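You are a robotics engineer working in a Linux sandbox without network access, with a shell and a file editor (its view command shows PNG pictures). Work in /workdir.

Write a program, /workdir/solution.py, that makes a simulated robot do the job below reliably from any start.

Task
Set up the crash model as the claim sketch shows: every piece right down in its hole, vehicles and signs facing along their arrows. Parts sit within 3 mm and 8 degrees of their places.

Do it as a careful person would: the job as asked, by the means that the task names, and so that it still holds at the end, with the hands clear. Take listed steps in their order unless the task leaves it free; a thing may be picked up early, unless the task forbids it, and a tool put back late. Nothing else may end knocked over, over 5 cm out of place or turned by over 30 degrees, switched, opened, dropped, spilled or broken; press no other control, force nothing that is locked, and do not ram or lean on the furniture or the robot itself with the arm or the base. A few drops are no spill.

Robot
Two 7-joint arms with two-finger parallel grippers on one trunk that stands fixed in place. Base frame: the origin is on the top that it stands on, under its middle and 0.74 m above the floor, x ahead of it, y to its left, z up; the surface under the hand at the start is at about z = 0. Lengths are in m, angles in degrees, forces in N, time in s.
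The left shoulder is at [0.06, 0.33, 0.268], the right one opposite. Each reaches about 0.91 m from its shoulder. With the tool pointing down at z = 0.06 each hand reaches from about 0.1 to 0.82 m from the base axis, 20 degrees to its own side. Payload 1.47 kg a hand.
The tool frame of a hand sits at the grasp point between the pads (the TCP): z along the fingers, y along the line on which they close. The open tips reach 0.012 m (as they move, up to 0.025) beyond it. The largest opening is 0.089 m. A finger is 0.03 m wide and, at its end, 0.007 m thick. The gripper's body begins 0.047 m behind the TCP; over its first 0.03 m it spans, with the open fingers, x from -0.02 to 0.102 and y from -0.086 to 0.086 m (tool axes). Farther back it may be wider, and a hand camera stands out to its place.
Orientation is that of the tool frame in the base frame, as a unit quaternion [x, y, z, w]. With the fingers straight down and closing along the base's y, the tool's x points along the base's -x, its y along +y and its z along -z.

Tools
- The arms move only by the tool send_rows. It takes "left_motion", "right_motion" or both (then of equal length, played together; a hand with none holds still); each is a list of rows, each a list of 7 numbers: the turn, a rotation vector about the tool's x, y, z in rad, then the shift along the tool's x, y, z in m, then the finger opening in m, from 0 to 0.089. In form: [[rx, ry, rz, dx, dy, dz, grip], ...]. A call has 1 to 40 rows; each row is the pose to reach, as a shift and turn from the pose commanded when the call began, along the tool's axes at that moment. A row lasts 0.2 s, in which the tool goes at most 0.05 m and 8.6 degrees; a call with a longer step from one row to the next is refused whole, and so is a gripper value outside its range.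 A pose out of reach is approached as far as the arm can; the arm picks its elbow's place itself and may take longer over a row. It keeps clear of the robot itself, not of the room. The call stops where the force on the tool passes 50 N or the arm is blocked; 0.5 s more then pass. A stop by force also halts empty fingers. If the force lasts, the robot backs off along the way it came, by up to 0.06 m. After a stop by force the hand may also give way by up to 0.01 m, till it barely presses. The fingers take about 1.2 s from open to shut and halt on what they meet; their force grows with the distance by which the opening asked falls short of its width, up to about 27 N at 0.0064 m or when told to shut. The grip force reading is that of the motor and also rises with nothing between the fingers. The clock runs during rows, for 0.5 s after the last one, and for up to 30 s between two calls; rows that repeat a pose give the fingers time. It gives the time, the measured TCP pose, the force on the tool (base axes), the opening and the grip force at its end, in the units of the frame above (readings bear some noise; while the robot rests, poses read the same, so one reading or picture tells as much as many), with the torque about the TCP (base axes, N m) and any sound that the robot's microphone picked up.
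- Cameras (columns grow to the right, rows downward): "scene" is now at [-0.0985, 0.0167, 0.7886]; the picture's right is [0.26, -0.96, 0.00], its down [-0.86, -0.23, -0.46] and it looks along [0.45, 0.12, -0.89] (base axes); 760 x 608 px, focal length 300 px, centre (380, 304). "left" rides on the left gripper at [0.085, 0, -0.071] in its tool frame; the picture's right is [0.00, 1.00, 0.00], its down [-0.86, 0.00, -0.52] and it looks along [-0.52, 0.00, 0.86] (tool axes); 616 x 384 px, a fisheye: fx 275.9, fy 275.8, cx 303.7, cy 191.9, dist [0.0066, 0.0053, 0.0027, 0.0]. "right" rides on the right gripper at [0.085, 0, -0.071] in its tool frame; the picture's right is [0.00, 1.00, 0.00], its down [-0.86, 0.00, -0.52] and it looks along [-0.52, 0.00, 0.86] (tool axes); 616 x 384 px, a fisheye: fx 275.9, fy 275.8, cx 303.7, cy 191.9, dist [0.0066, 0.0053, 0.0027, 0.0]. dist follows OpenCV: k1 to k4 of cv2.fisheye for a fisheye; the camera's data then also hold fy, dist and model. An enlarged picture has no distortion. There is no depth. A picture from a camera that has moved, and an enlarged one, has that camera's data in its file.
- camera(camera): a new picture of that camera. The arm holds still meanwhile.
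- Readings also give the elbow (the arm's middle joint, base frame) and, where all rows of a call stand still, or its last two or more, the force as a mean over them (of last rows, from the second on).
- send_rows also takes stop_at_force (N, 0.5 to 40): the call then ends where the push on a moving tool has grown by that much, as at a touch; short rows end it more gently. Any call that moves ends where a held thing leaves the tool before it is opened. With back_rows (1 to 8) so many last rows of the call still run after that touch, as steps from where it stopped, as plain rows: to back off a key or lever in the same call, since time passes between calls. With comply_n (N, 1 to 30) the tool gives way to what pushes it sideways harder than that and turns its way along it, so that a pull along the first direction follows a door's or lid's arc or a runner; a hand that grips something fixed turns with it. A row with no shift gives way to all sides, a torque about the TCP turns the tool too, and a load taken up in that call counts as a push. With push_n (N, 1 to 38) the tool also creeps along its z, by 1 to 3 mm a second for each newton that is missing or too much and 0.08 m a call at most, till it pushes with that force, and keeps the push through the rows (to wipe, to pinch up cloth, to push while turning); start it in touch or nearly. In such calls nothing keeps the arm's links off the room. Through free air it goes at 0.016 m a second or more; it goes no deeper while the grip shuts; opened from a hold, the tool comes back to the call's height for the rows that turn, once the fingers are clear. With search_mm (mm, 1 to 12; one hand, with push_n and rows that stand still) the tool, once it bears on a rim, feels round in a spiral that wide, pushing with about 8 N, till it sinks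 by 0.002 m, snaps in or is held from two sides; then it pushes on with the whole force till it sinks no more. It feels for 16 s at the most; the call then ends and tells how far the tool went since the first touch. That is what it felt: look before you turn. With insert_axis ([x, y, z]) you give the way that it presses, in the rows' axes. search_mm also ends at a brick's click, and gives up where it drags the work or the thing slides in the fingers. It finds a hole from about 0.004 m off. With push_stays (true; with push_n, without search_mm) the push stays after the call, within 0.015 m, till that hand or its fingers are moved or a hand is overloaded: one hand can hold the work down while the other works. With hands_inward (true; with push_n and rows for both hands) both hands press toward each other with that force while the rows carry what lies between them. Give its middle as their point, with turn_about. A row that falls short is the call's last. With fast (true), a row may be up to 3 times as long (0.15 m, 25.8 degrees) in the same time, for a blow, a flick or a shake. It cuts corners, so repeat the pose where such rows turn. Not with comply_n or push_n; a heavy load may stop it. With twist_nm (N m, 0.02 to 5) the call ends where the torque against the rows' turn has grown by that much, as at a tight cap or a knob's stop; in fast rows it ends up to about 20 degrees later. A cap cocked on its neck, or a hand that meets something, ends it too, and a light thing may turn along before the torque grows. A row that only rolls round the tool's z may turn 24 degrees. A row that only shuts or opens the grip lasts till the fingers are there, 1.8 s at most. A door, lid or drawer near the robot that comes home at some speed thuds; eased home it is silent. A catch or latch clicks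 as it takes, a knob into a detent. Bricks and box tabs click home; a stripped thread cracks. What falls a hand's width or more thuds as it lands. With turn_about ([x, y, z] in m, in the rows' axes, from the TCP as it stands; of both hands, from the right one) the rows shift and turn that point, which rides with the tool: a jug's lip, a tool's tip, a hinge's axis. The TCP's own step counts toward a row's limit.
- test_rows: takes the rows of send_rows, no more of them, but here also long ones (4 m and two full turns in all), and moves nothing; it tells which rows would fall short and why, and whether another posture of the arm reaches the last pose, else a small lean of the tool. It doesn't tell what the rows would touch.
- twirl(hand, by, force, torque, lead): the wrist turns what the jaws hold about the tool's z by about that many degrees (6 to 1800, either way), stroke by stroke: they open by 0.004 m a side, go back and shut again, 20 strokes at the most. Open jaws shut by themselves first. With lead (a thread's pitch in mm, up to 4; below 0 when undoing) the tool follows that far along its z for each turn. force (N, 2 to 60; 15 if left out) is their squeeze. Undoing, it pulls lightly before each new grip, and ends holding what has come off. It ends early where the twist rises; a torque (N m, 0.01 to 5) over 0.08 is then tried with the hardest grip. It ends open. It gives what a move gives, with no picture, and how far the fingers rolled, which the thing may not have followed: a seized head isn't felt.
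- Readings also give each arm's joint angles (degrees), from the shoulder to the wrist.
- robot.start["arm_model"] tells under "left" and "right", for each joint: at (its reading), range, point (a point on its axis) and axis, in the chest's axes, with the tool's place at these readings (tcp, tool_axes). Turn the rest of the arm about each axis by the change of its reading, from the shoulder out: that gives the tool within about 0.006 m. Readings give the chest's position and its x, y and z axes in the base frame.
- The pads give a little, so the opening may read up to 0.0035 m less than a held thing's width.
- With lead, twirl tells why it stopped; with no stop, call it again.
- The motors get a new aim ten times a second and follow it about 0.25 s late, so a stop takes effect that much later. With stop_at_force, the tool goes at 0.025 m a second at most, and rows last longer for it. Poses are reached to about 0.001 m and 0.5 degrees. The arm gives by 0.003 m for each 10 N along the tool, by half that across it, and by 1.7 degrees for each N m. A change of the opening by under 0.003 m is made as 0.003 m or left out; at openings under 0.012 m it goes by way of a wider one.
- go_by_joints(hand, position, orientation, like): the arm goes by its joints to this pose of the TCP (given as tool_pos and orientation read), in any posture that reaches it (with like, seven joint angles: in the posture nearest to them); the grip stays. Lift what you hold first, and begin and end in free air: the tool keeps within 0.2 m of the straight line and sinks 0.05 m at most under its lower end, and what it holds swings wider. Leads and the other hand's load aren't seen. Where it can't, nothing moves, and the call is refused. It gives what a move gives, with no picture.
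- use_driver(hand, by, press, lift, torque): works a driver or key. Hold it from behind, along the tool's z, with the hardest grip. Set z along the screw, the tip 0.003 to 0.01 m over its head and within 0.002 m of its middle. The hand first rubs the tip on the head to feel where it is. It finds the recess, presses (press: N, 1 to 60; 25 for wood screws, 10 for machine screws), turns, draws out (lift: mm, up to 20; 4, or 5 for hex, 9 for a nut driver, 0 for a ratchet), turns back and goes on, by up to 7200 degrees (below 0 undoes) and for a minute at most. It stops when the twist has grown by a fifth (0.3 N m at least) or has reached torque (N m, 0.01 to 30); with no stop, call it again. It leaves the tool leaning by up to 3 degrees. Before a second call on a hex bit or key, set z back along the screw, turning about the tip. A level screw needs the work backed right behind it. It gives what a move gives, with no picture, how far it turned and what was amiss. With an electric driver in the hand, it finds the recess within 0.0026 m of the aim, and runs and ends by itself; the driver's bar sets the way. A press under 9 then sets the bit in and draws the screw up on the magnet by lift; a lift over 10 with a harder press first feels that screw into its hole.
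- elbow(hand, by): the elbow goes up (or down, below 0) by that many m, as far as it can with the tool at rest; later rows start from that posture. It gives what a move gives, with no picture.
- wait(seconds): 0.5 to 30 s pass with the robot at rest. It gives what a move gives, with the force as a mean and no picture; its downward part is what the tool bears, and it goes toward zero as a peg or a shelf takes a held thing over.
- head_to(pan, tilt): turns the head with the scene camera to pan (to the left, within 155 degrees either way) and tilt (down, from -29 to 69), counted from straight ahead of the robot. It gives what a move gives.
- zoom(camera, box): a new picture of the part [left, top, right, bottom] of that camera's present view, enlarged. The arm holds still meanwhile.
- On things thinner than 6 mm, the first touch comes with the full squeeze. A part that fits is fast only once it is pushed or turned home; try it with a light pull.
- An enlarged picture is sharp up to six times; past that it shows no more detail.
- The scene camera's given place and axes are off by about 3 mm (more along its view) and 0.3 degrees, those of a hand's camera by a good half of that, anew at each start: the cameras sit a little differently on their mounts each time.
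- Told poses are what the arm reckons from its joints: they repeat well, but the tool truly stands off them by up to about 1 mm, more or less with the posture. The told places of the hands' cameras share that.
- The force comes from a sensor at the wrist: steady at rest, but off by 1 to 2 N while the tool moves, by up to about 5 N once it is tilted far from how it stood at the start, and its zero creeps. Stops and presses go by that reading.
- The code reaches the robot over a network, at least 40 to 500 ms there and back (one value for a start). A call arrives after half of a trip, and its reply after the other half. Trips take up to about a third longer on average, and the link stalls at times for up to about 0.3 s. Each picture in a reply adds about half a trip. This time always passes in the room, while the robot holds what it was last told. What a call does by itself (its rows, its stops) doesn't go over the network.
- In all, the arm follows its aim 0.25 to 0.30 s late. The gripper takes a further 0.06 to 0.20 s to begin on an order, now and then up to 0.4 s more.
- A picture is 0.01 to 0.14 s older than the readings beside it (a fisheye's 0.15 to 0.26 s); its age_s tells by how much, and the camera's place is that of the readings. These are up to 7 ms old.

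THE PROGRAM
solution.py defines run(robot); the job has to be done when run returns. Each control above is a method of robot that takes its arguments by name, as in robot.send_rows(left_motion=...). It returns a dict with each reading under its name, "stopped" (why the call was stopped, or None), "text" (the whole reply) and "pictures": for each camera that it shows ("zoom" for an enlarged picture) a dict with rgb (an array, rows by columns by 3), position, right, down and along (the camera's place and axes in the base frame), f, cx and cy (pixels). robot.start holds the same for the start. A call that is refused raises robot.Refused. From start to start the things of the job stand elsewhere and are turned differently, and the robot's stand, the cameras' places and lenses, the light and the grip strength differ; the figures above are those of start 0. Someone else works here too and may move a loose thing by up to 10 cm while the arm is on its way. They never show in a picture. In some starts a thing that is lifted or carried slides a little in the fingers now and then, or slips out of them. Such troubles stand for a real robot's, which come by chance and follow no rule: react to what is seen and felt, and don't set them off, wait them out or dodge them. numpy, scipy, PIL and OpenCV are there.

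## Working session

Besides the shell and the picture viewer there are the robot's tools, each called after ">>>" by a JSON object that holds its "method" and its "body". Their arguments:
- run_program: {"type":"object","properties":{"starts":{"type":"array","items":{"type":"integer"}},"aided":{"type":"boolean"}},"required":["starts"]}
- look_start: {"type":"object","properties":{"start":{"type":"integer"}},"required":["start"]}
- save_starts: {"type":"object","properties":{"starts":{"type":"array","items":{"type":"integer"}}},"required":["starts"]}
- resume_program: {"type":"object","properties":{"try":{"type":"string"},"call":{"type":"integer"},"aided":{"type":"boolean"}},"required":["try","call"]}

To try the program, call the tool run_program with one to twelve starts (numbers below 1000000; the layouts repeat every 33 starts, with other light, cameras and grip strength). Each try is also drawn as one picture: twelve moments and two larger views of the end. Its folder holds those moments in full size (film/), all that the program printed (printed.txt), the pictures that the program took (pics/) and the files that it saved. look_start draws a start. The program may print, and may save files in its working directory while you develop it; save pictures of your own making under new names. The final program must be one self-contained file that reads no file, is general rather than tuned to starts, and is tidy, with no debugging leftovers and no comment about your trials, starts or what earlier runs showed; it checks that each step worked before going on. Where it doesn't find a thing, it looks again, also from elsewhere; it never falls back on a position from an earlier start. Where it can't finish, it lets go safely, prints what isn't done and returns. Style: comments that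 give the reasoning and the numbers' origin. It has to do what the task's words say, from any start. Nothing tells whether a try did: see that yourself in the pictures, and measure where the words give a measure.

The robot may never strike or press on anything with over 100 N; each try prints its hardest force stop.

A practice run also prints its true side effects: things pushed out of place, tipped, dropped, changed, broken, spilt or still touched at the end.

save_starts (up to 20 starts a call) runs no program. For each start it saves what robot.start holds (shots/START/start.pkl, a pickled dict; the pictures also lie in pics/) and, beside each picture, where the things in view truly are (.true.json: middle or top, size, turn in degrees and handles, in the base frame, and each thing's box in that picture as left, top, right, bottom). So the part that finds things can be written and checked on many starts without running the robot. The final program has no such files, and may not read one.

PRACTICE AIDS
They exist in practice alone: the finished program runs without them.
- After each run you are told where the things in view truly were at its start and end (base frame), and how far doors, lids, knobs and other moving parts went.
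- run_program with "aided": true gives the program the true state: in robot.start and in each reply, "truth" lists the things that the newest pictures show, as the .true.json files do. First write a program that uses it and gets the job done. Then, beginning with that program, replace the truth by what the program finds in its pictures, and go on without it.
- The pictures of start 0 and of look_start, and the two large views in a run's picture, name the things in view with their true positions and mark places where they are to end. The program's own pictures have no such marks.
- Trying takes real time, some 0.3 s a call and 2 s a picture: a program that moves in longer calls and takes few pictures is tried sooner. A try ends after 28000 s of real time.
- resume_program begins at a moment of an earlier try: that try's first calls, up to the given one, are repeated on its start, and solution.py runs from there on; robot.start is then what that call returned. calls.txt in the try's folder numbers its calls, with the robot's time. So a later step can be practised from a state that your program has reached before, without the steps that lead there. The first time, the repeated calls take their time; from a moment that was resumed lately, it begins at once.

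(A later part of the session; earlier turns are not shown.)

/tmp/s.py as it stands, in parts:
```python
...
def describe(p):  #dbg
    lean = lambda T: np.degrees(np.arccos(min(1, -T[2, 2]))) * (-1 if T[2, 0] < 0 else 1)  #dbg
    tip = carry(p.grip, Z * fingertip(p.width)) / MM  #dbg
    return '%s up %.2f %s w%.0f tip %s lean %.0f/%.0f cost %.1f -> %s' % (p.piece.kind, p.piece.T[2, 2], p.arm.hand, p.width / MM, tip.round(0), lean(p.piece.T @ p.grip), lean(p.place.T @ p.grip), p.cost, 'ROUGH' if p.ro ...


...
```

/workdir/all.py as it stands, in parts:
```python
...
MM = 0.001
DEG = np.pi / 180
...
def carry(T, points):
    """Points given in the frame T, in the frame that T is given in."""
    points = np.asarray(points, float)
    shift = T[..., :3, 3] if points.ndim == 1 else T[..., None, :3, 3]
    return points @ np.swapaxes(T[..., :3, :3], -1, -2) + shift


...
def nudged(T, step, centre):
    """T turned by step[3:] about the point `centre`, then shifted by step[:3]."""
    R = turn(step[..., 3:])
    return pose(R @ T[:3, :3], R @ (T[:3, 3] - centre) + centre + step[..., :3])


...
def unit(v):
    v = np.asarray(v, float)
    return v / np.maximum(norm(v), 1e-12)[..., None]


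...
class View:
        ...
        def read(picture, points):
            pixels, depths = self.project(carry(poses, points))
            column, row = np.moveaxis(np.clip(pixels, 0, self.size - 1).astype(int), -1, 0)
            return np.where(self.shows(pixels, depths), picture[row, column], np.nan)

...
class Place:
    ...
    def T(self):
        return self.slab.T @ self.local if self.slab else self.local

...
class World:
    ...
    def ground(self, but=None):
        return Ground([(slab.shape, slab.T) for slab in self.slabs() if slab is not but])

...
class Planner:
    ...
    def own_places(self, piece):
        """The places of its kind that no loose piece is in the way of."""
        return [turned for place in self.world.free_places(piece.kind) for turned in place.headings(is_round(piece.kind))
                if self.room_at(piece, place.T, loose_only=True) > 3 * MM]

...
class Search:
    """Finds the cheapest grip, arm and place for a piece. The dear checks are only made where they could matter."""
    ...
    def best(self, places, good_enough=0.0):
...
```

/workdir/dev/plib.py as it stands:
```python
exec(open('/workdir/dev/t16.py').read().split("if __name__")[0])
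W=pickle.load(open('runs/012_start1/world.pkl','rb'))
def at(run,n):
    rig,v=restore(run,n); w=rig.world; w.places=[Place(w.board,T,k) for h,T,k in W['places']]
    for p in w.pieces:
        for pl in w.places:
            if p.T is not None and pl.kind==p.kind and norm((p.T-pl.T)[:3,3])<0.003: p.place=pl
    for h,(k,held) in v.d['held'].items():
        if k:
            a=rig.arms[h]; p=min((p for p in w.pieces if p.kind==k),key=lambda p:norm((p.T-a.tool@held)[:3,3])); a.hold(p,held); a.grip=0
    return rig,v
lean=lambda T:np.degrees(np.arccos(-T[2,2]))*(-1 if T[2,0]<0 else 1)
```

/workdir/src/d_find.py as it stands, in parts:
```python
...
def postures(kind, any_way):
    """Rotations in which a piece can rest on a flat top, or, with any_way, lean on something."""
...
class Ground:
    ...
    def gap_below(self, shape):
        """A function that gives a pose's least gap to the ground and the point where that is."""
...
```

View /workdir/v/m.png

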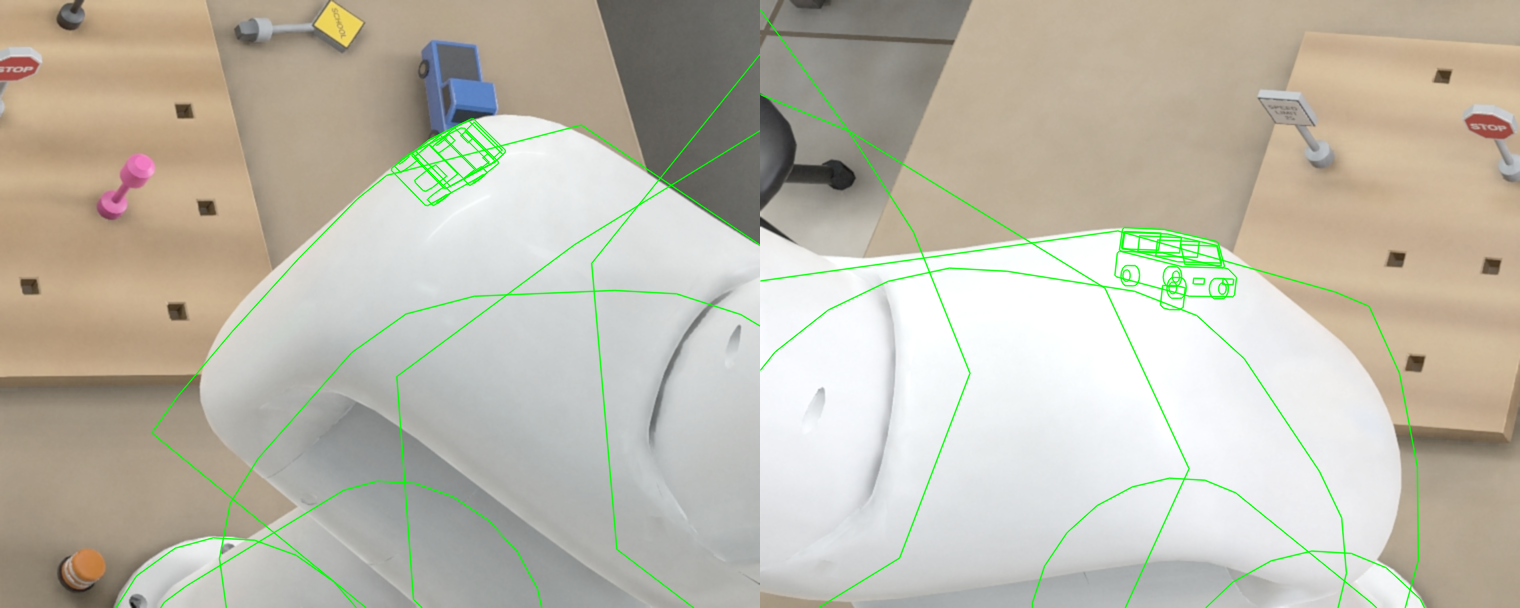

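```bash
cd /workdir; cat src/d_find.py | sed -n 1,130p; cat > dev/t58.py <<'EOF'
exec(open('/workdir/dev/simplan.py').read().split("if __name__")[0])
exec(open('/workdir/dev/plib.py').read())
rig,v=at('023_start12',119); w=rig.world; P=Planner(rig); p=w.pieces[11]; T0=p.T.copy(); print(T0.round(3))
print([(q.kind,q.T[:3,3].round(3)) for q in w.pieces if q.T is not None and not q.place])
rests=postures(p.kind,False); print(rests[:,2].round(3))
for dz in (-0.7,0,0.7):
  for tilt in (-3,-1.5,0,1.5):
    ax=unit(np.cross(Z,T0[:3,2])); p.T=nudged(T0,np.array([0,0,dz*MM,*(ax*-tilt*DEG)]),carry(T0,p.shape.centre))
    t=time.time(); r=Search(rig,p).best(P.own_places(p)); print(dz,tilt,'up %.3f'%p.T[2,2],'gap %.1f'%(w.ground().gap_below(p.shape)(p.T)[0]/MM),r and describe(r),'%.1fs'%(time.time()-t))
EOF
export OMP_NUM_THREADS=1; python dev/t58.py
```

```text
# ---------------------------------------------------------------- finding pieces

VEHICLES = ("car", "pickup", "van", "bus")
SIGNS = ("stop sign", "speed sign", "school sign")
# What gives each kind away: colours, the height (mm) of that part's middle, and its radius (mm).
LANDMARKS = {
    "car": (["red"], 12, 14), "pickup": (["blue"], 13, 14), "van": (["white"], 16, 15), "bus": (["yellow"], 18, 16),
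    "marker": (["pink"], 45, 6), "hydrant": (["red"], 12, 7), "barrel": (["orange"], 14, 7),
    "stop sign": (["red", "grey"], 52, 8), "speed sign": (["white", "grey"], 52, 8),
    "school sign": (["yellow", "grey"], 52, 8), "tree": (["green"], 40, 14), "lamp": (["cream", "black"], 62, 5),
}
QUARTER_TURNS = pose(turn(np.arange(4)[:, None] * 90 * DEG * Z))
HALF_TURN = QUARTER_TURNS[2]


def is_round(kind):
    return kind not in VEHICLES + SIGNS


def spread_out(directions, apart):
    kept = []
    for direction in directions:
        if all(direction @ other < np.cos(apart) for other in kept):
            kept.append(direction)
    return kept


@lru_cache(None)
def postures(kind, any_way):
    """Rotations in which a piece can rest on a flat top, or, with any_way, lean on something."""
    shape = SHAPES[kind]
    volumes = np.array([solid.hull.volume for solid in shape.solids])
    mass_centre = volumes @ np.array([solid.corners.mean(0) for solid in shape.solids]) / volumes.sum()
    planes = ConvexHull(shape.corners).equations
    heights = -(planes[:, :3] @ mass_centre + planes[:, 3])
    feet = mass_centre + heights[:, None] * planes[:, :3]
    stable = (feet @ planes[:, :3].T + planes[:, 3]).max(1) < 0.2 * MM        # the weight falls within that face
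    downs = [-Z, *planes[stable, :3][np.argsort(heights[stable])], *(sphere(50) if any_way else [])]
    if is_round(kind):        # rolling about its axis hardly changes its looks
        downs = [np.array([np.hypot(d[0], d[1]), 0, d[2]]) for d in downs]
    rotations = []
    for down in spread_out(downs, 12 * DEG):
        upright = Rotation.align_vectors([-Z], [down])[0].as_matrix()
        yaws = [0] if is_round(kind) and abs(down[2]) > 0.99 else np.arange(0, 360, 20 if any_way else 15)
        rotations += [turn(Z * yaw * DEG) @ upright for yaw in yaws]
    return np.array(rotations)


class Ground:
    """The desk with the slabs (board and holders) on it."""

    def __init__(self, slabs):
        self.slabs = [(inverse(T), shape.corners.max(0)[:2], T[2, 3]) for shape, T in slabs]

    def height(self, points, inset=1.5 * MM):
        height = np.zeros(points.shape[:-1])
        for back, half, top in self.slabs:
            height[(np.abs(carry(back, points)[..., :2]) < half - inset).all(-1)] = top
        return height

    def seated(self, T):
        """Whether a piece stands with its peg sunk into a slab."""
        top = self.height(T[None, :3, 3])[0]
        return top > 0 and T[2, 2] > 0.97 and T[2, 3] < top + PEG_LENGTH / 2

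    def gap_below(self, shape):
        """A function that gives a pose's least gap to the ground and the point where that is."""
        skin = np.vstack([shape.corners, shape.edges[0][::8, :3]])

        def gap(T):
            points = T[None, :3, 3] if self.seated(T) else carry(T, skin)
            gaps = points[:, 2] - self.height(points)
            return gaps.min(), points[np.argmin(gaps)]
        return gap


def peaks(view, kind, allowed, count):
    """Pixels where the kind's landmark colours gather; `allowed` tells which places to search."""
    colours, height, radius = LANDMARKS[kind]
    found = []
    rays = view.rays((grid(*map(range, view.depth.shape))[:, ::-1] + 0.5) * view.CELL - 0.5)
    mask = np.zeros(len(rays), bool)
    for z in (10 * MM, height * MM + BOARD_TOP):
        depths = (z - view.origin[2]) / np.minimum(rays[:, 2], -1e-3)
        mask |= allowed(view.origin + rays * depths[:, None]) & (depths < view.depth.ravel() + 0.02)
    if not mask.any():
        return found
    size = radius * MM * view.f / np.median(depths[mask]) / view.CELL
    for colour in colours:
        evidence = cv2.resize(np.maximum(view.evidence(COLOUR_INDEX[colour]), -0.3), view.depth.shape[::-1],
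                              interpolation=cv2.INTER_AREA)
        blob = cv2.GaussianBlur(evidence, (0, 0), 0.6 * size) - 0.7 * cv2.GaussianBlur(evidence, (0, 0), 2 * size)
        tops = (blob == cv2.dilate(blob, np.ones((2 * int(size) + 3,) * 2))) & mask.reshape(blob.shape) & (blob > 0.12)
        order = np.argsort(-blob[tops])[:count]
        found += list((np.argwhere(tops)[order, ::-1] + 0.5) * view.CELL)
    return found


def guesses(view, kind, ground, pixel, any_way, keep):
    """The likeliest poses of a piece whose landmark shows near that pixel, with their colour scores."""
    shape, (_, height, radius) = SHAPES[kind], LANDMARKS[kind]
    R, landmark, ray = postures(kind, any_way), Z * height * MM, view.rays(pixel)
    sunk = R[:, 2, 2] > 0.999
    rest = -(R[:, 2] @ shape.corners.T).min(1)
    R = np.concatenate([R, R, R[sunk]])
    z = np.concatenate([rest, rest + HOLDER_TOP, np.full(sunk.sum(), HOLDER_TOP + MM)])
    on_slab = np.arange(len(R)) >= len(rest)
    marks = view.origin + ray * ((z + (R @ landmark)[:, 2] - view.origin[2]) / ray[2])[:, None]
    poses = pose(R, marks - R @ landmark)
    poses = poses[~on_slab | (ground.height(carry(poses, shape.centre), -10 * MM) > 0)]
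    reach = radius * MM * (0.9 if kind in VEHICLES else 0.6)
    px = view.f / norm(marks[0] - view.origin)
    poses = np.concatenate([shifted(poses, step) for step in grid((-reach, 0, reach), (-reach, 0, reach), (0,))])
    scores = view.colour_score(shape, poses, round(0.3 * reach * px, 0))
    best = []
    while len(best) < keep and scores.max() > 0:
        T = poses[np.argmax(scores)]
        scores[(angle_between(poses, T) < 35 * DEG) & (np.abs(poses[:, 2, 3] - T[2, 3]) < 8 * MM)] = 0
        score = partial(view.colour_score, shape, blur=round(MM * px, 0))
        best.append(climb(score, shape, T, [0.4 * reach, 0.4 * reach, MM], [4 * DEG, 4 * DEG, 8 * DEG]))
    return best


def settle(view, kind, ground, T):
    """Measures a resting piece from a guess: its pose, and the share of its outline seen."""
    shape = SHAPES[kind]
    return fit_edges(shape, T, view, stiffness(8 * MM, 12 * DEG), view.reaches(T[:3, 3], 3.5, 2, 1, 0.7),
                     gap_below=ground.gap_below(shape))
[[-0.041 -0.863 -0.503  0.275]
 [-0.037  0.504 -0.863 -0.252]
 [ 0.998 -0.016 -0.053  0.025]
 [ 0.     0.     0.     1.   ]]
[('school sign', array([ 0.275, -0.252,  0.025])), ('tree', array([0.547, 0.264, 0.044])), ('tree', array([ 0.483, -0.283,  0.009])), ('lamp', array([ 0.416, -0.277,  0.018]))]
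[[ 0.     0.     1.   ]
 [ 0.     0.     1.   ]
 [ 0.     0.     1.   ]
 [ 0.     0.     1.   ]
 [ 0.     0.     1.   ]
 [ 0.     0.     1.   ]
 [ 0.     0.     1.   ]
 [ 0.     0.     1.   ]
 [ 0.     0.     1.   ]
 [ 0.     0.     1.   ]
 [ 0.     0.     1.   ]
 [ 0.     0.     1.   ]
 [ 0.     0.     1.   ]
 [ 0.     0.     1.   ]
 [ 0.     0.     1.   ]
 [ 0.     0.     1.   ]
 [ 0.     0.     1.   ]
 [ 0.     0.     1.   ]
 [ 0.     0.     1.   ]
 [ 0.     0.     1.   ]
 [ 0.     0.     1.   ]
 [ 0.     0.     1.   ]
 [ 0.     0.     1.   ]
 [ 0.     0.     1.   ]
 [-0.998  0.    -0.069]
 [-0.998  0.    -0.069]
 [-0.998  0.    -0.069]
 [-0.998  0.    -0.069]
 [-0.998  0.    -0.069]
 [-0.998  0.    -0.069]
 [-0.998  0.    -0.069]
 [-0.998  0.    -0.069]
 [-0.998  0.    -0.069]
 [-0.998  0.    -0.069]
 [-0.998  0.    -0.069]
 [-0.998  0.    -0.069]
 [-0.998  0.    -0.069]
 [-0.998  0.    -0.069]
 [-0.998  0.    -0.069]
 [-0.998  0.    -0.069]
 [-0.998  0.    -0.069]
 [-0.998  0.    -0.069]
 [-0.998  0.    -0.069]
 [-0.998  0.    -0.069]
 [-0.998  0.    -0.069]
 [-0.998  0.    -0.069]
 [-0.998  0.    -0.069]
 [-0.998  0.    -0.069]
 [ 0.998 -0.    -0.069]
 [ 0.998 -0.    -0.069]
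 [ 0.998 -0.    -0.069]
 [ 0.998 -0.    -0.069]
 [ 0.998 -0.    -0.069]
 [ 0.998 -0.    -0.069]
 [ 0.998 -0.    -0.069]
 [ 0.998 -0.    -0.069]
 [ 0.998 -0.    -0.069]
 [ 0.998 -0.    -0.069]
 [ 0.998 -0.    -0.069]
 [ 0.998 -0.    -0.069]
 [ 0.998 -0.    -0.069]
 [ 0.998 -0.    -0.069]
 [ 0.998 -0.    -0.069]
 [ 0.998 -0.    -0.069]
 [ 0.998 -0.    -0.069]
 [ 0.998 -0.    -0.069]
 [ 0.998 -0.    -0.069]
 [ 0.998 -0.    -0.069]
 [ 0.998 -0.    -0.069]
 [ 0.998 -0.    -0.069]
 [ 0.998 -0.    -0.069]
 [ 0.998 -0.    -0.069]
 [ 0.    -0.981  0.192]
 [ 0.    -0.981  0.192]
 [ 0.    -0.981  0.192]
 [ 0.    -0.981  0.192]
 [ 0.    -0.981  0.192]
 [ 0.    -0.981  0.192]
 [ 0.    -0.981  0.192]
 [ 0.    -0.981  0.192]
 [ 0.    -0.981  0.192]
 [ 0.    -0.981  0.192]
 [ 0.    -0.981  0.192]
 [ 0.    -0.981  0.192]
 [ 0.    -0.981  0.192]
 [ 0.    -0.981  0.192]
 [ 0.    -0.981  0.192]
 [ 0.    -0.981  0.192]
 [ 0.    -0.981  0.192]
 [ 0.    -0.981  0.192]
 [ 0.    -0.981  0.192]
 [ 0.    -0.981  0.192]
 [ 0.    -0.981  0.192]
 [ 0.    -0.981  0.192]
 [ 0.    -0.981  0.192]
 [ 0.    -0.981  0.192]
 [ 0.     0.981  0.192]
 [ 0.     0.981  0.192]
 [ 0.     0.981  0.192]
 [ 0.     0.981  0.192]
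 [ 0.     0.981  0.192]
 [ 0.     0.981  0.192]
 [ 0.     0.981  0.192]
 [ 0.     0.981  0.192]
 [ 0.     0.981  0.192]
 [ 0.     0.981  0.192]
 [ 0.     0.981  0.192]
 [ 0.     0.981  0.192]
 [ 0.     0.981  0.192]
 [ 0.     0.981  0.192]
 [ 0.     0.981  0.192]
 [ 0.     0.981  0.192]
 [ 0.     0.981  0.192]
 [ 0.     0.981  0.192]
 [ 0.     0.981  0.192]
 [ 0.     0.981  0.192]
 [ 0.     0.981  0.192]
 [ 0.     0.981  0.192]
 [ 0.     0.981  0.192]
 [ 0.     0.981  0.192]]
-0.7 -3 up -0.105 gap -1.5 None 4.9s
-0.7 -1.5 up -0.079 gap -0.5 None 0.0s
-0.7 0 up -0.053 gap -0.5 None 0.0s
-0.7 1.5 up -0.027 gap -1.1 None 0.1s
0 -3 up -0.105 gap -0.8 None 0.1s
0 -1.5 up -0.079 gap 0.2 None 0.0s
0 0 up -0.053 gap 0.2 None 0.0s
0 1.5 up -0.027 gap -0.4 None 0.1s
0.7 -3 up -0.105 gap -0.1 None 0.0s
0.7 -1.5 up -0.079 gap 0.9 None 0.0s
0.7 0 up -0.053 gap 0.9 None 0.0s
0.7 1.5 up -0.027 gap 0.3 None 0.1s
```

```bash
cd /workdir; ls; ls dev; wc -l src/*.py solution.py
```

```text
__pycache__
all.py
dev
pics
runs
shots
solution.py
src
src_bak1
src_bak2
src_bak3
src_bak4
src_bak5
start0
v
build.py
cal.py
cmp.py
dbg.py
e1.py
e2.py
e3.py
e4.py
e5.py
e6.py
e7.py
ed.py
fits.pkl
kin0.py
lg.sh
lib.py
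metric.py
mkworlds.py
mock.py
mont.py
plib.py
probe_body.py
probe_body2.py
show.py
simplan.py
solution_020.py
solution_023.py
sum.sh
t1.py
t10.py
t11.py
t12.py
t13.py
t14.py
t15.py
t16.py
t17.py
t18.py
t19.py
t2.py
t20.py
t21.py
t22.py
t23.py
t24.py
t25.py
t26.py
t27.py
t28.py
t29.py
t3.py
t30.py
t31.py
t4.py
t40.py
t41.py
t42.py
t43.py
t44.py
t45.py
t46.py
t47.py
t48.py
t49.py
t5.py
t50.py
t51.py
t52.py
t53.py
t54.py
t55.py
t56.py
t57.py
t58.py
t6.py
t7.py
t8.py
t9.py
   206 src/a_geom.py
   169 src/b_shapes.py
   266 src/c_vision.py
   130 src/d_find.py
   140 src/e_body.py
   354 src/f_world.py
   356 src/g_arm.py
   343 src/h_plan.py
   376 src/i_survey.py
   294 src/j_job.py
    14 src/z_run.py
  2674 solution.py
  5322 total
```

```bash
cd /workdir; cat src/h_plan.py
```

```text
# ---------------------------------------------------------------- planning

STANDOFF = 0.07     # from this far back the camera sees a piece whole, past the fingertips
HOVER = 0.085       # a peg carried this high over a slab clears the tallest piece on it (72 mm)
TO_TAKE, TO_LET_GO = 6 * MM, 4 * MM     # how far each pad stands off a piece
STEEPEST = 68 * DEG     # leaning more than this, the gripper's body meets the desk
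ELBOW_ROOM = 0.1    # pieces nearer than this to a grip can be in the gripper's way
EASY = 13           # the cost of a move: about 3 from straight above, 10 to stand a piece up, 20 at the arm's limits
DOWN = np.diag([-1.0, 1, -1])
# To stand one of these up, one corner of each pad has to come close to the desk and the other to the board.
SHORT = ("barrel", "hydrant")


class Grip:
    """Ways to hold a piece at one width with one orientation of the tool: tool poses in the piece's frame."""

    def __init__(self, poses, width, costs):
        self.poses, self.width, self.costs = poses, width, costs
        self.axes = poses[0, :3, :3]

    def turned(self, on_piece=np.eye(3), in_tool=np.eye(3)):
        return Grip(pose(on_piece) @ self.poses @ pose(in_tool), self.width, self.costs)


def pinches(kind, frame, sweep=360):
    """The grips that close along a frame's y axis, coming from so many degrees round it.

    The pads stop at the widest part between them. They hold well if they touch it at points that
    lie opposite each other, far apart, well within the pads and in line with the peg.
    """
    shape, landmark = SHAPES[kind], LANDMARKS[kind][1] * MM
    flat = shape.corners @ frame
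    cells = grid(np.arange(-70, 71), (0,), np.arange(-75, 50)) * MM
    cells = cells[((cells >= flat.min(0) - MM) & (cells <= flat.max(0) + MM))[:, ::2].all(1)]
    bulge = np.array([0.1 - shape.cast((cells + side * 0.1 * Y) @ frame.T, -side * frame[:, 1])[0] for side in (1, -1)])
    cells, bulge = cells[np.isfinite(bulge).all(0)], np.float32(bulge[:, np.isfinite(bulge).all(0)])
    fine, aside = 0.5 if kind in SHORT else 1, 37.5 if kind in VEHICLES else 17.5
    offsets = grid(np.arange(-aside, aside + 0.5, 2.5 * fine), np.arange(-5, 23 * fine, 2.5 * fine)) * MM
    grips = []
    for angle, height in product(np.arange(0, sweep, 10 * fine) * DEG, [landmark] + [landmark / 2] * (kind in SIGNS)):
        axes = frame @ turn(Y * angle)
        spots = np.float32((cells @ turn(Y * angle))[:, ::2])
        tips = np.float32(axes[2, ::2] * height + offsets)
        deep = tips[:, 1:] - spots[:, 1]
        corner = np.maximum(np.abs(spots[:, 0] - tips[:, :1]) - (PAD_WIDTH / 2 - PAD_CORNER), 0)
        inset = PAD_CORNER - np.hypot(corner, np.maximum(PAD_CORNER - deep, 0))
        stops = np.where(inset > -1.5 * MM, bulge[:, None], -1).max(2)        # a pad may land 1.5 mm off
        touch = (bulge[:, None] > stops[:, :, None] - 0.25 * MM).all(0) & (deep < PAD_LENGTH - 3 * MM)
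        touch = touch * np.clip(inset / (3 * MM) - 0.33, 0, 1)
        area = touch.sum(1) + 1e-6
        middle = touch @ spots / area[:, None]
        spread = np.sqrt(np.maximum(touch @ (spots ** 2).sum(1) / area - (middle ** 2).sum(1), 0))
        contact = middle @ axes[:, ::2].T
        lever = norm(contact[:, :2]) + 0.1 * np.abs(contact[:, 2]) + 2 * MM        # side forces are about a tenth of the push
        cost = 0.6 * lever / (spread + MM) + 12 / area + ((tips[:, 1] - middle[:, 1]) / 0.02 - 0.65) ** 2
        widths = np.round(stops.sum(0) / MM)
        usable = (area > 4) & (deep.max(1) < 0.06) & (widths < 78)        # the palm is 72 mm behind the tips
        for width in np.unique(widths[usable]):
            which = usable & (widths == width)
            tcp = np.column_stack([tips[:, 0], (stops[0] - stops[1]) / 2, tips[:, 1] - fingertip(width * MM)])
            grips.append(Grip(pose(axes, tcp[which] @ axes.T), width * MM, cost[which]))
    return grips


@lru_cache(None)
def grips_of(kind):
    if is_round(kind):        # across it, or end to end
        return pinches(kind, DOWN) + pinches(kind, turn(X * 90 * DEG) @ DOWN, sweep=1)
    turns = [0 * Z, 90 * Z, 90 * X] if kind in VEHICLES else [yaw * Z for yaw in range(0, 180, 30)]
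    grips = [grip for by in turns for grip in pinches(kind, turn(by * DEG) @ DOWN)]
    return grips + [grip.turned(in_tool=HALF_TURN[:3, :3]) for grip in grips]


def grips_for(piece):
    """A piece's grips. A round one is taken from any side, one of them with the pads level."""
    grips = grips_of(piece.kind)
    if not is_round(piece.kind):
        return grips
    axis = piece.T[:3, 2]
    level = (np.cross(Z, axis) if axis[2] < 0.95 else Y) @ piece.T[:3, :3]
    yaws = np.arctan2(level[1], level[0]) + np.arange(0, 360, 15) * DEG
    return [grip.turned(on_piece=R) for R in about(Z, yaws) for grip in grips if (piece.T[2, :3] @ R @ grip.axes)[2] < 0]


def rough_grips(piece):
    """Any ways to get level pads round a piece. It turns to them as they shut, and then is held somehow.

    That works the better the more of it comes well between them, and the less it has to turn.
    """
    shape, skin = piece.shape, piece.shape.edges[0][:, :3]
    skin = skin[::len(skin) // 600 + 1] - shape.centre
    offsets = grid(np.arange(-40, 41, 4), np.arange(-20, 31, 2.5)) * MM
    grips = []
    for yaw, lean in grid(np.arange(0, 180, 10), np.arange(-60, 61, 10)) * DEG:
        axes = piece.T[:3, :3].T @ turn(Z * yaw) @ turn(Y * lean) @ DOWN
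        along, across, ahead = (skin @ axes).T
        deep = offsets[:, 1:] - ahead
        inset = np.minimum(PAD_WIDTH / 2 - np.abs(along - offsets[:, :1]), deep)
        met, held = inset > -2 * MM, (inset > 4 * MM) & (deep < PAD_LENGTH)
        stops, holds = (np.array([np.where(part, side * across, -1).max(1) for side in (1, -1)]) for part in (met, held))
        usable = (held.mean(1) > 0.1) & (holds.sum(0) > 0.7 * stops.sum(0)) & (deep.max(1) < 0.06) & (stops.sum(0) < 0.075)
        widths = np.ceil(stops.sum(0) / (3 * MM)) * 3 * MM
        for width in np.unique(widths[usable]):
            which = usable & (widths == width)
            tcp = np.column_stack([offsets[:, 0], (stops[0] - stops[1]) / 2, offsets[:, 1] - fingertip(width)])[which]
            grips.append(Grip(pose(axes, shape.centre + tcp @ axes.T), width, width / 0.015 - 2 * np.log(held[which].mean(1))))
    return grips + [grip.turned(in_tool=HALF_TURN[:3, :3]) for grip in grips]


def lean_cost(axes):
    lean = np.arccos(np.clip(-axes[..., 2, 2], -1, 1))
    return np.where(lean < STEEPEST, (lean / (45 * DEG)) ** 2, np.inf)


def crowding(obstacles, tools, opening, fine=False):
    """A cost for each tool pose that grows as the gripper nears something; endless under 1.2 mm."""
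    points, margins = gripper_balls(round(opening / MM), fine)
    room = clearance(obstacles, carry(tools, points), margins, 15 * MM)
    return np.where(room > 1.2 * MM, 6 * MM / np.maximum(room, MM) - 0.4, np.inf)


def passage(obstacles, tool, width, play):
    """Crowding on the ways to and from a grip: open along the fingers, and shut straight up."""
    return max(crowding(obstacles, backed(tool, np.arange(0, STANDOFF, 0.023)), width + 2 * play, True).max(),
               crowding(obstacles, shifted(tool, np.array([[0], [0.02], [0.045]]) * Z), width, True).max())


class Plan:
    """An arm, its grip on a piece (the tool's pose in the piece's frame) and the place to put it."""

    def __init__(self, arm, piece, grip, width, place, cost, rough=False):
        self.arm, self.piece, self.grip, self.width, self.place, self.cost = arm, piece, grip, width, place, cost
        self.rough = rough


class Planner:
    def __init__(self, rig):
        self.rig, self.world = rig, rig.world

    def home(self, piece, anyhow=False):
        """The best move of a piece to its own place or to a stopover on the way there, or None.

        Three stopovers get any piece upright. More are only made where they lead home, or `anyhow`.
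        """
        search, own = Search(self.rig, piece), self.own_places(piece)
        plan, anyhow = search.best(own), anyhow or search.holder
        if plan or not (own or anyhow):
            return plan
        return self.stopover(search, [self.spare_holes(piece), *self.flat_places(piece)], anyhow or piece.moves < 3)

    def away(self, piece, spots):
        """A move that gets a piece clear of some spots, or None."""
        choices = [[place for place in places if norm(place.T[:3, 3] - spots).min() > ELBOW_ROOM]
                   for places in (self.spare_holes(piece), *self.flat_places(piece))]
        return self.stopover(Search(self.rig, piece), choices)

    def down(self, piece):
        """A move that lays a held piece down, or None."""
        return self.stopover(Search(self.rig, piece), self.flat_places(piece))

    def haul(self, piece):
        """A move out of a tight spot in a rough grip, which only allows setting the piece down as it was; or None."""
        return Search(self.rig, piece, rough=True).best(self.free_spots(piece, piece.T[:3, :3]), good_enough=8)

    def is_hemmed_in(self, piece):
        return not self.world.ground().seated(piece.T) and self.down(piece) is None

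    def stopover(self, search, choices, anyhow=True):
        """A move to one of the first places from which the next move gets the piece home.

        Failing that, and if it is to be moved `anyhow`, it goes where it can at least be got into a better posture.
        """
        offers, again = zip(*(tee(search.moves_to(places)) for places in choices))
        plan = self.best_lead(chain(*offers), lambda piece: [self.own_places(piece)])
        if plan or not anyhow:
            return plan
        plans = next(filter(None, map(list, again)), None)
        return plans and (self.best_lead(plans, lambda piece: self.flat_places(piece)[:-1]) or plans[0])

    def best_lead(self, plans, goals):
        """The first move after which one to the piece's `goals` is easy, else the one that makes it least hard; or None."""
        best, least = None, np.inf
        for plan in plans:
            piece, now = plan.piece, plan.piece.T
            piece.T = plan.place.T
            onward = [Search(self.rig, piece, afresh=True).best(places, good_enough=EASY) for places in goals(piece)]
            piece.T = now
            cost = min((move.cost for move in onward if move), default=np.inf)
            if cost < least:
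                best, least = plan, cost
            if least <= EASY:
                break
        return best

    def own_places(self, piece):
        """The places of its kind that no loose piece is in the way of."""
        return [turned for place in self.world.free_places(piece.kind) for turned in place.headings(is_round(piece.kind))
                if self.room_at(piece, place.T, loose_only=True) > 3 * MM]

    def spare_holes(self, piece):
        holes = [Place(slab, T) for slab in self.world.slabs() for T in holes_of(slab)]
        holes = [hole for hole in holes if all(norm((hole.T - place.T)[:3, 3]) > 0.03 for place in self.world.places)]
        holes = sorted(holes, key=lambda hole: -self.spot_merit(piece, hole.T[:3, 3]))[:4]
        return [place for hole in holes for place in hole.headings(True) if self.room_at(piece, place.T) > 6 * MM]

    def flat_places(self, piece):
        return [self.free_spots(piece, R) for R in self.better_postures(piece)]

    def better_postures(self, piece):
        """Rotations to rest a piece in, on the way to upright; last, the one that it is in.

        The bus is too long to be held by its ends. From its side it gets to its wheels by way of its flat rear.
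        """
        R = piece.T[:3, :3]
        if piece.kind in ("bus", "van") and R[2, 0] < 0.8 and R[2, 2] < 0.7:
            yield turn(Y * -90 * DEG)
        if R[2, 2] < -0.5:        # upside down; a round piece is tipped over the line on which it is held
            across = next((arm.held[1, :3] for arm in self.rig.arms.values() if arm.load is piece and is_round(piece.kind)), Y)
            yield from about(X if piece.kind in VEHICLES else across, np.array([90, -90]) * DEG)
        rests = postures(piece.kind, False)
        yield R if is_round(piece.kind) and abs(R[2, 2]) < 0.5 else rests[np.argmax(rests[:, 2] @ R[2])]

    def room_at(self, piece, T, loose_only=False):
        """How near a piece would come to the others when it is lowered into that pose."""
        others = [other for other in self.world.pieces if other is not piece and not (loose_only and other.place)]
        skin = carry(T, np.vstack([piece.shape.corners, piece.shape.edges[0][::5, :3]]))
        return clearance(self.world.blocks(others), skin + np.array([0, 0.02, 0.04])[:, None, None] * Z).min()

    def spot_merit(self, piece, points):
        """A good spot to put something down for a moment has room round it and is in easy reach."""
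        tall = self.world.blocks([self.world.sketch, self.world.leaflet, *self.world.pieces], piece) + TRUNK_BLOCKS
        return clearance(tall, points[..., None, :] + 0.03 * Z, enough=0.15) - 0.1 * norm(points - (0.3, 0, 0))

    def free_spots(self, piece, R):
        """Places on level ground for a piece in that posture. Its top is not to point away from the robot."""
        ground, shape = self.world.ground(), piece.shape
        points = grid(np.arange(0.12, 0.48, 0.02), self.world.middle + np.arange(-0.52, 0.53, 0.02), (0,))
        around = ground.height(points[:, None] + (shape.radius + 0.02) * about(Z, np.arange(12) * 30 * DEG)[:, 0])
        points = (points + around[:, :1] * Z)[np.ptp(around, axis=1) == 0]
        merit, places = self.spot_merit(piece, points), []
        for _ in range(4):
            point = points[np.argmax(merit)]
            merit[norm(points - point) < 0.09] = -np.inf
            for rotation in about(Z, np.arange(0, 360, 30) * DEG) @ R:
                T = pose(rotation, point - rotation @ shape.centre * (1, 1, 0) - Z * (shape.corners @ rotation[2]).min())
                if rotation[0, 2] < 0.3 and self.room_at(piece, T) > 0.01:
                    places.append(Place(None, T))
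        return places


class Search:
    """Finds the cheapest grip, arm and place for a piece. The dear checks are only made where they could matter."""

    def __init__(self, rig, piece, afresh=False, rough=False):
        holder = next((arm for arm in rig.arms.values() if arm.load is piece and not afresh), None)
        if holder:
            grips = [Grip(inverse(holder.held)[None], holder.gap, np.zeros(1))]
        else:
            grips = rough_grips(piece) if rough else grips_for(piece)
        self.piece, self.rough = piece, rough
        self.holder, self.arms = holder, [holder] if holder else list(rig.arms.values())
        self.for_links = rig.world.obstacles([piece]) + TRUNK_BLOCKS
        self.obstacles = self.for_links + KEPT_FREE
        axes = np.array([grip.axes for grip in grips])
        first = np.array([grip.costs.min() for grip in grips])
        self.extra = np.zeros(len(grips))
        if not holder:
            self.extra += lean_cost(piece.T[:3, :3] @ axes) + self.sight_cost(axes)
            # What has failed is not tried again in just the same way.
            self.extra += 0.5 * min(piece.failures, 3) * np.sin(5 * (piece.T[:3, :3] @ axes)[:, :, 0].sum(1) + 2 * piece.failures) ** 2
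        keep = np.isfinite(self.extra)
        self.grips = [grip for grip, kept in zip(grips, keep) if kept]
        self.axes, self.first, self.extra = axes[keep], first[keep], self.extra[keep]
        self.taking, self.reaching = lru_cache(None)(self.taking), lru_cache(None)(self.reaching)

    def sight_cost(self, axes):
        """The camera has to be well off the axis of a slim piece to see its peg, which tells how a round one is turned."""
        if self.piece.kind in VEHICLES:
            return 0
        sight = axes @ unit(Z * 0.04 - CAMERA[:3, 3])
        return (np.maximum((45 if self.piece.kind in SIGNS else 55) * DEG - np.arccos(-sight[:, 2]), 0) / (15 * DEG)) ** 2

    def taking(self, g):
        grip = self.grips[g]
        if self.holder:
            return grip.costs
        return grip.costs + crowding(self.obstacles, self.piece.T @ grip.poses, grip.width + 2 * TO_TAKE)

    def reaching(self, arm, g, k=None):
        """The cost of an arm's posture at a grip's k-th pose (or at its best one), and of the way there."""
        if self.holder:
            return 0.0
        tool = self.piece.T @ self.grips[g].poses[np.argmin(self.taking(g)) if k is None else k]
        detour = 0.7 * (not arm.other.parked) + 1.5 * (not are_near(arm.aim, backed(tool, STANDOFF)))
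        return self.posture_cost(arm, tool, backed(tool, STANDOFF)) + detour

    def posture_cost(self, arm, *tools):
        cost = 0.0
        for tool in tools:
            cost = max(cost, 0.5 * arm.posture(tool, self.for_links)[1]) if np.isfinite(cost) else cost
        return cost

    def best(self, places, good_enough=0.0):
        best = Plan(None, None, None, None, None, np.inf)
        if not places or not self.grips:
            return None
        known = self.extra + lean_cost(np.array([place.T[:3, :3] for place in places])[:, None] @ self.axes)
        hope = known + self.first
        for p, g in zip(*np.unravel_index(np.argsort(hope, None), hope.shape)):
            if not max(hope[p, g], good_enough) < best.cost:
                break
            grip, place, costs = self.grips[g], places[p], known[p, g] + self.taking(g)
            open_ = np.flatnonzero(costs < best.cost)
            if not len(open_) or min(self.reaching(arm, g) for arm in self.arms) + costs.min() >= best.cost:
                continue
            # A peg that is let go a little early drops the rest of the way.
            puts = shifted(place.T, Z * 3 * MM * (self.piece.kind in SHORT and place.slab is not None)) @ grip.poses
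            costs = costs[open_] + crowding(self.obstacles, puts[open_], grip.width + 2 * TO_LET_GO)
            for k in open_[np.argsort(costs)][:3 * (costs.min() < best.cost)]:
                put = puts[k]
                cost = known[p, g] + grip.costs[k] + passage(self.obstacles, put, grip.width, TO_LET_GO)
                if not self.holder and cost < best.cost:
                    cost += passage(self.obstacles, self.piece.T @ grip.poses[k], grip.width, TO_TAKE)
                for arm in self.arms if cost < best.cost else ():
                    total = cost + self.reaching(arm, g, k)
                    if total < best.cost:
                        total += self.posture_cost(arm, put, shifted(put, Z * HOVER), backed(put, STANDOFF))
                    if total < best.cost:
                        best = Plan(arm, self.piece, grip.poses[k], grip.width, place, total, self.rough)
                if np.isfinite(cost):
                    break
        return best if best.arm else None

    def moves_to(self, places):
        """Up to 20 good moves, each to another of these places."""
        for _ in range(20):
            plan = self.best(places, good_enough=6)
            if plan is None:
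                return
            yield plan
            places = [place for place in places if place is not plan.place]
```

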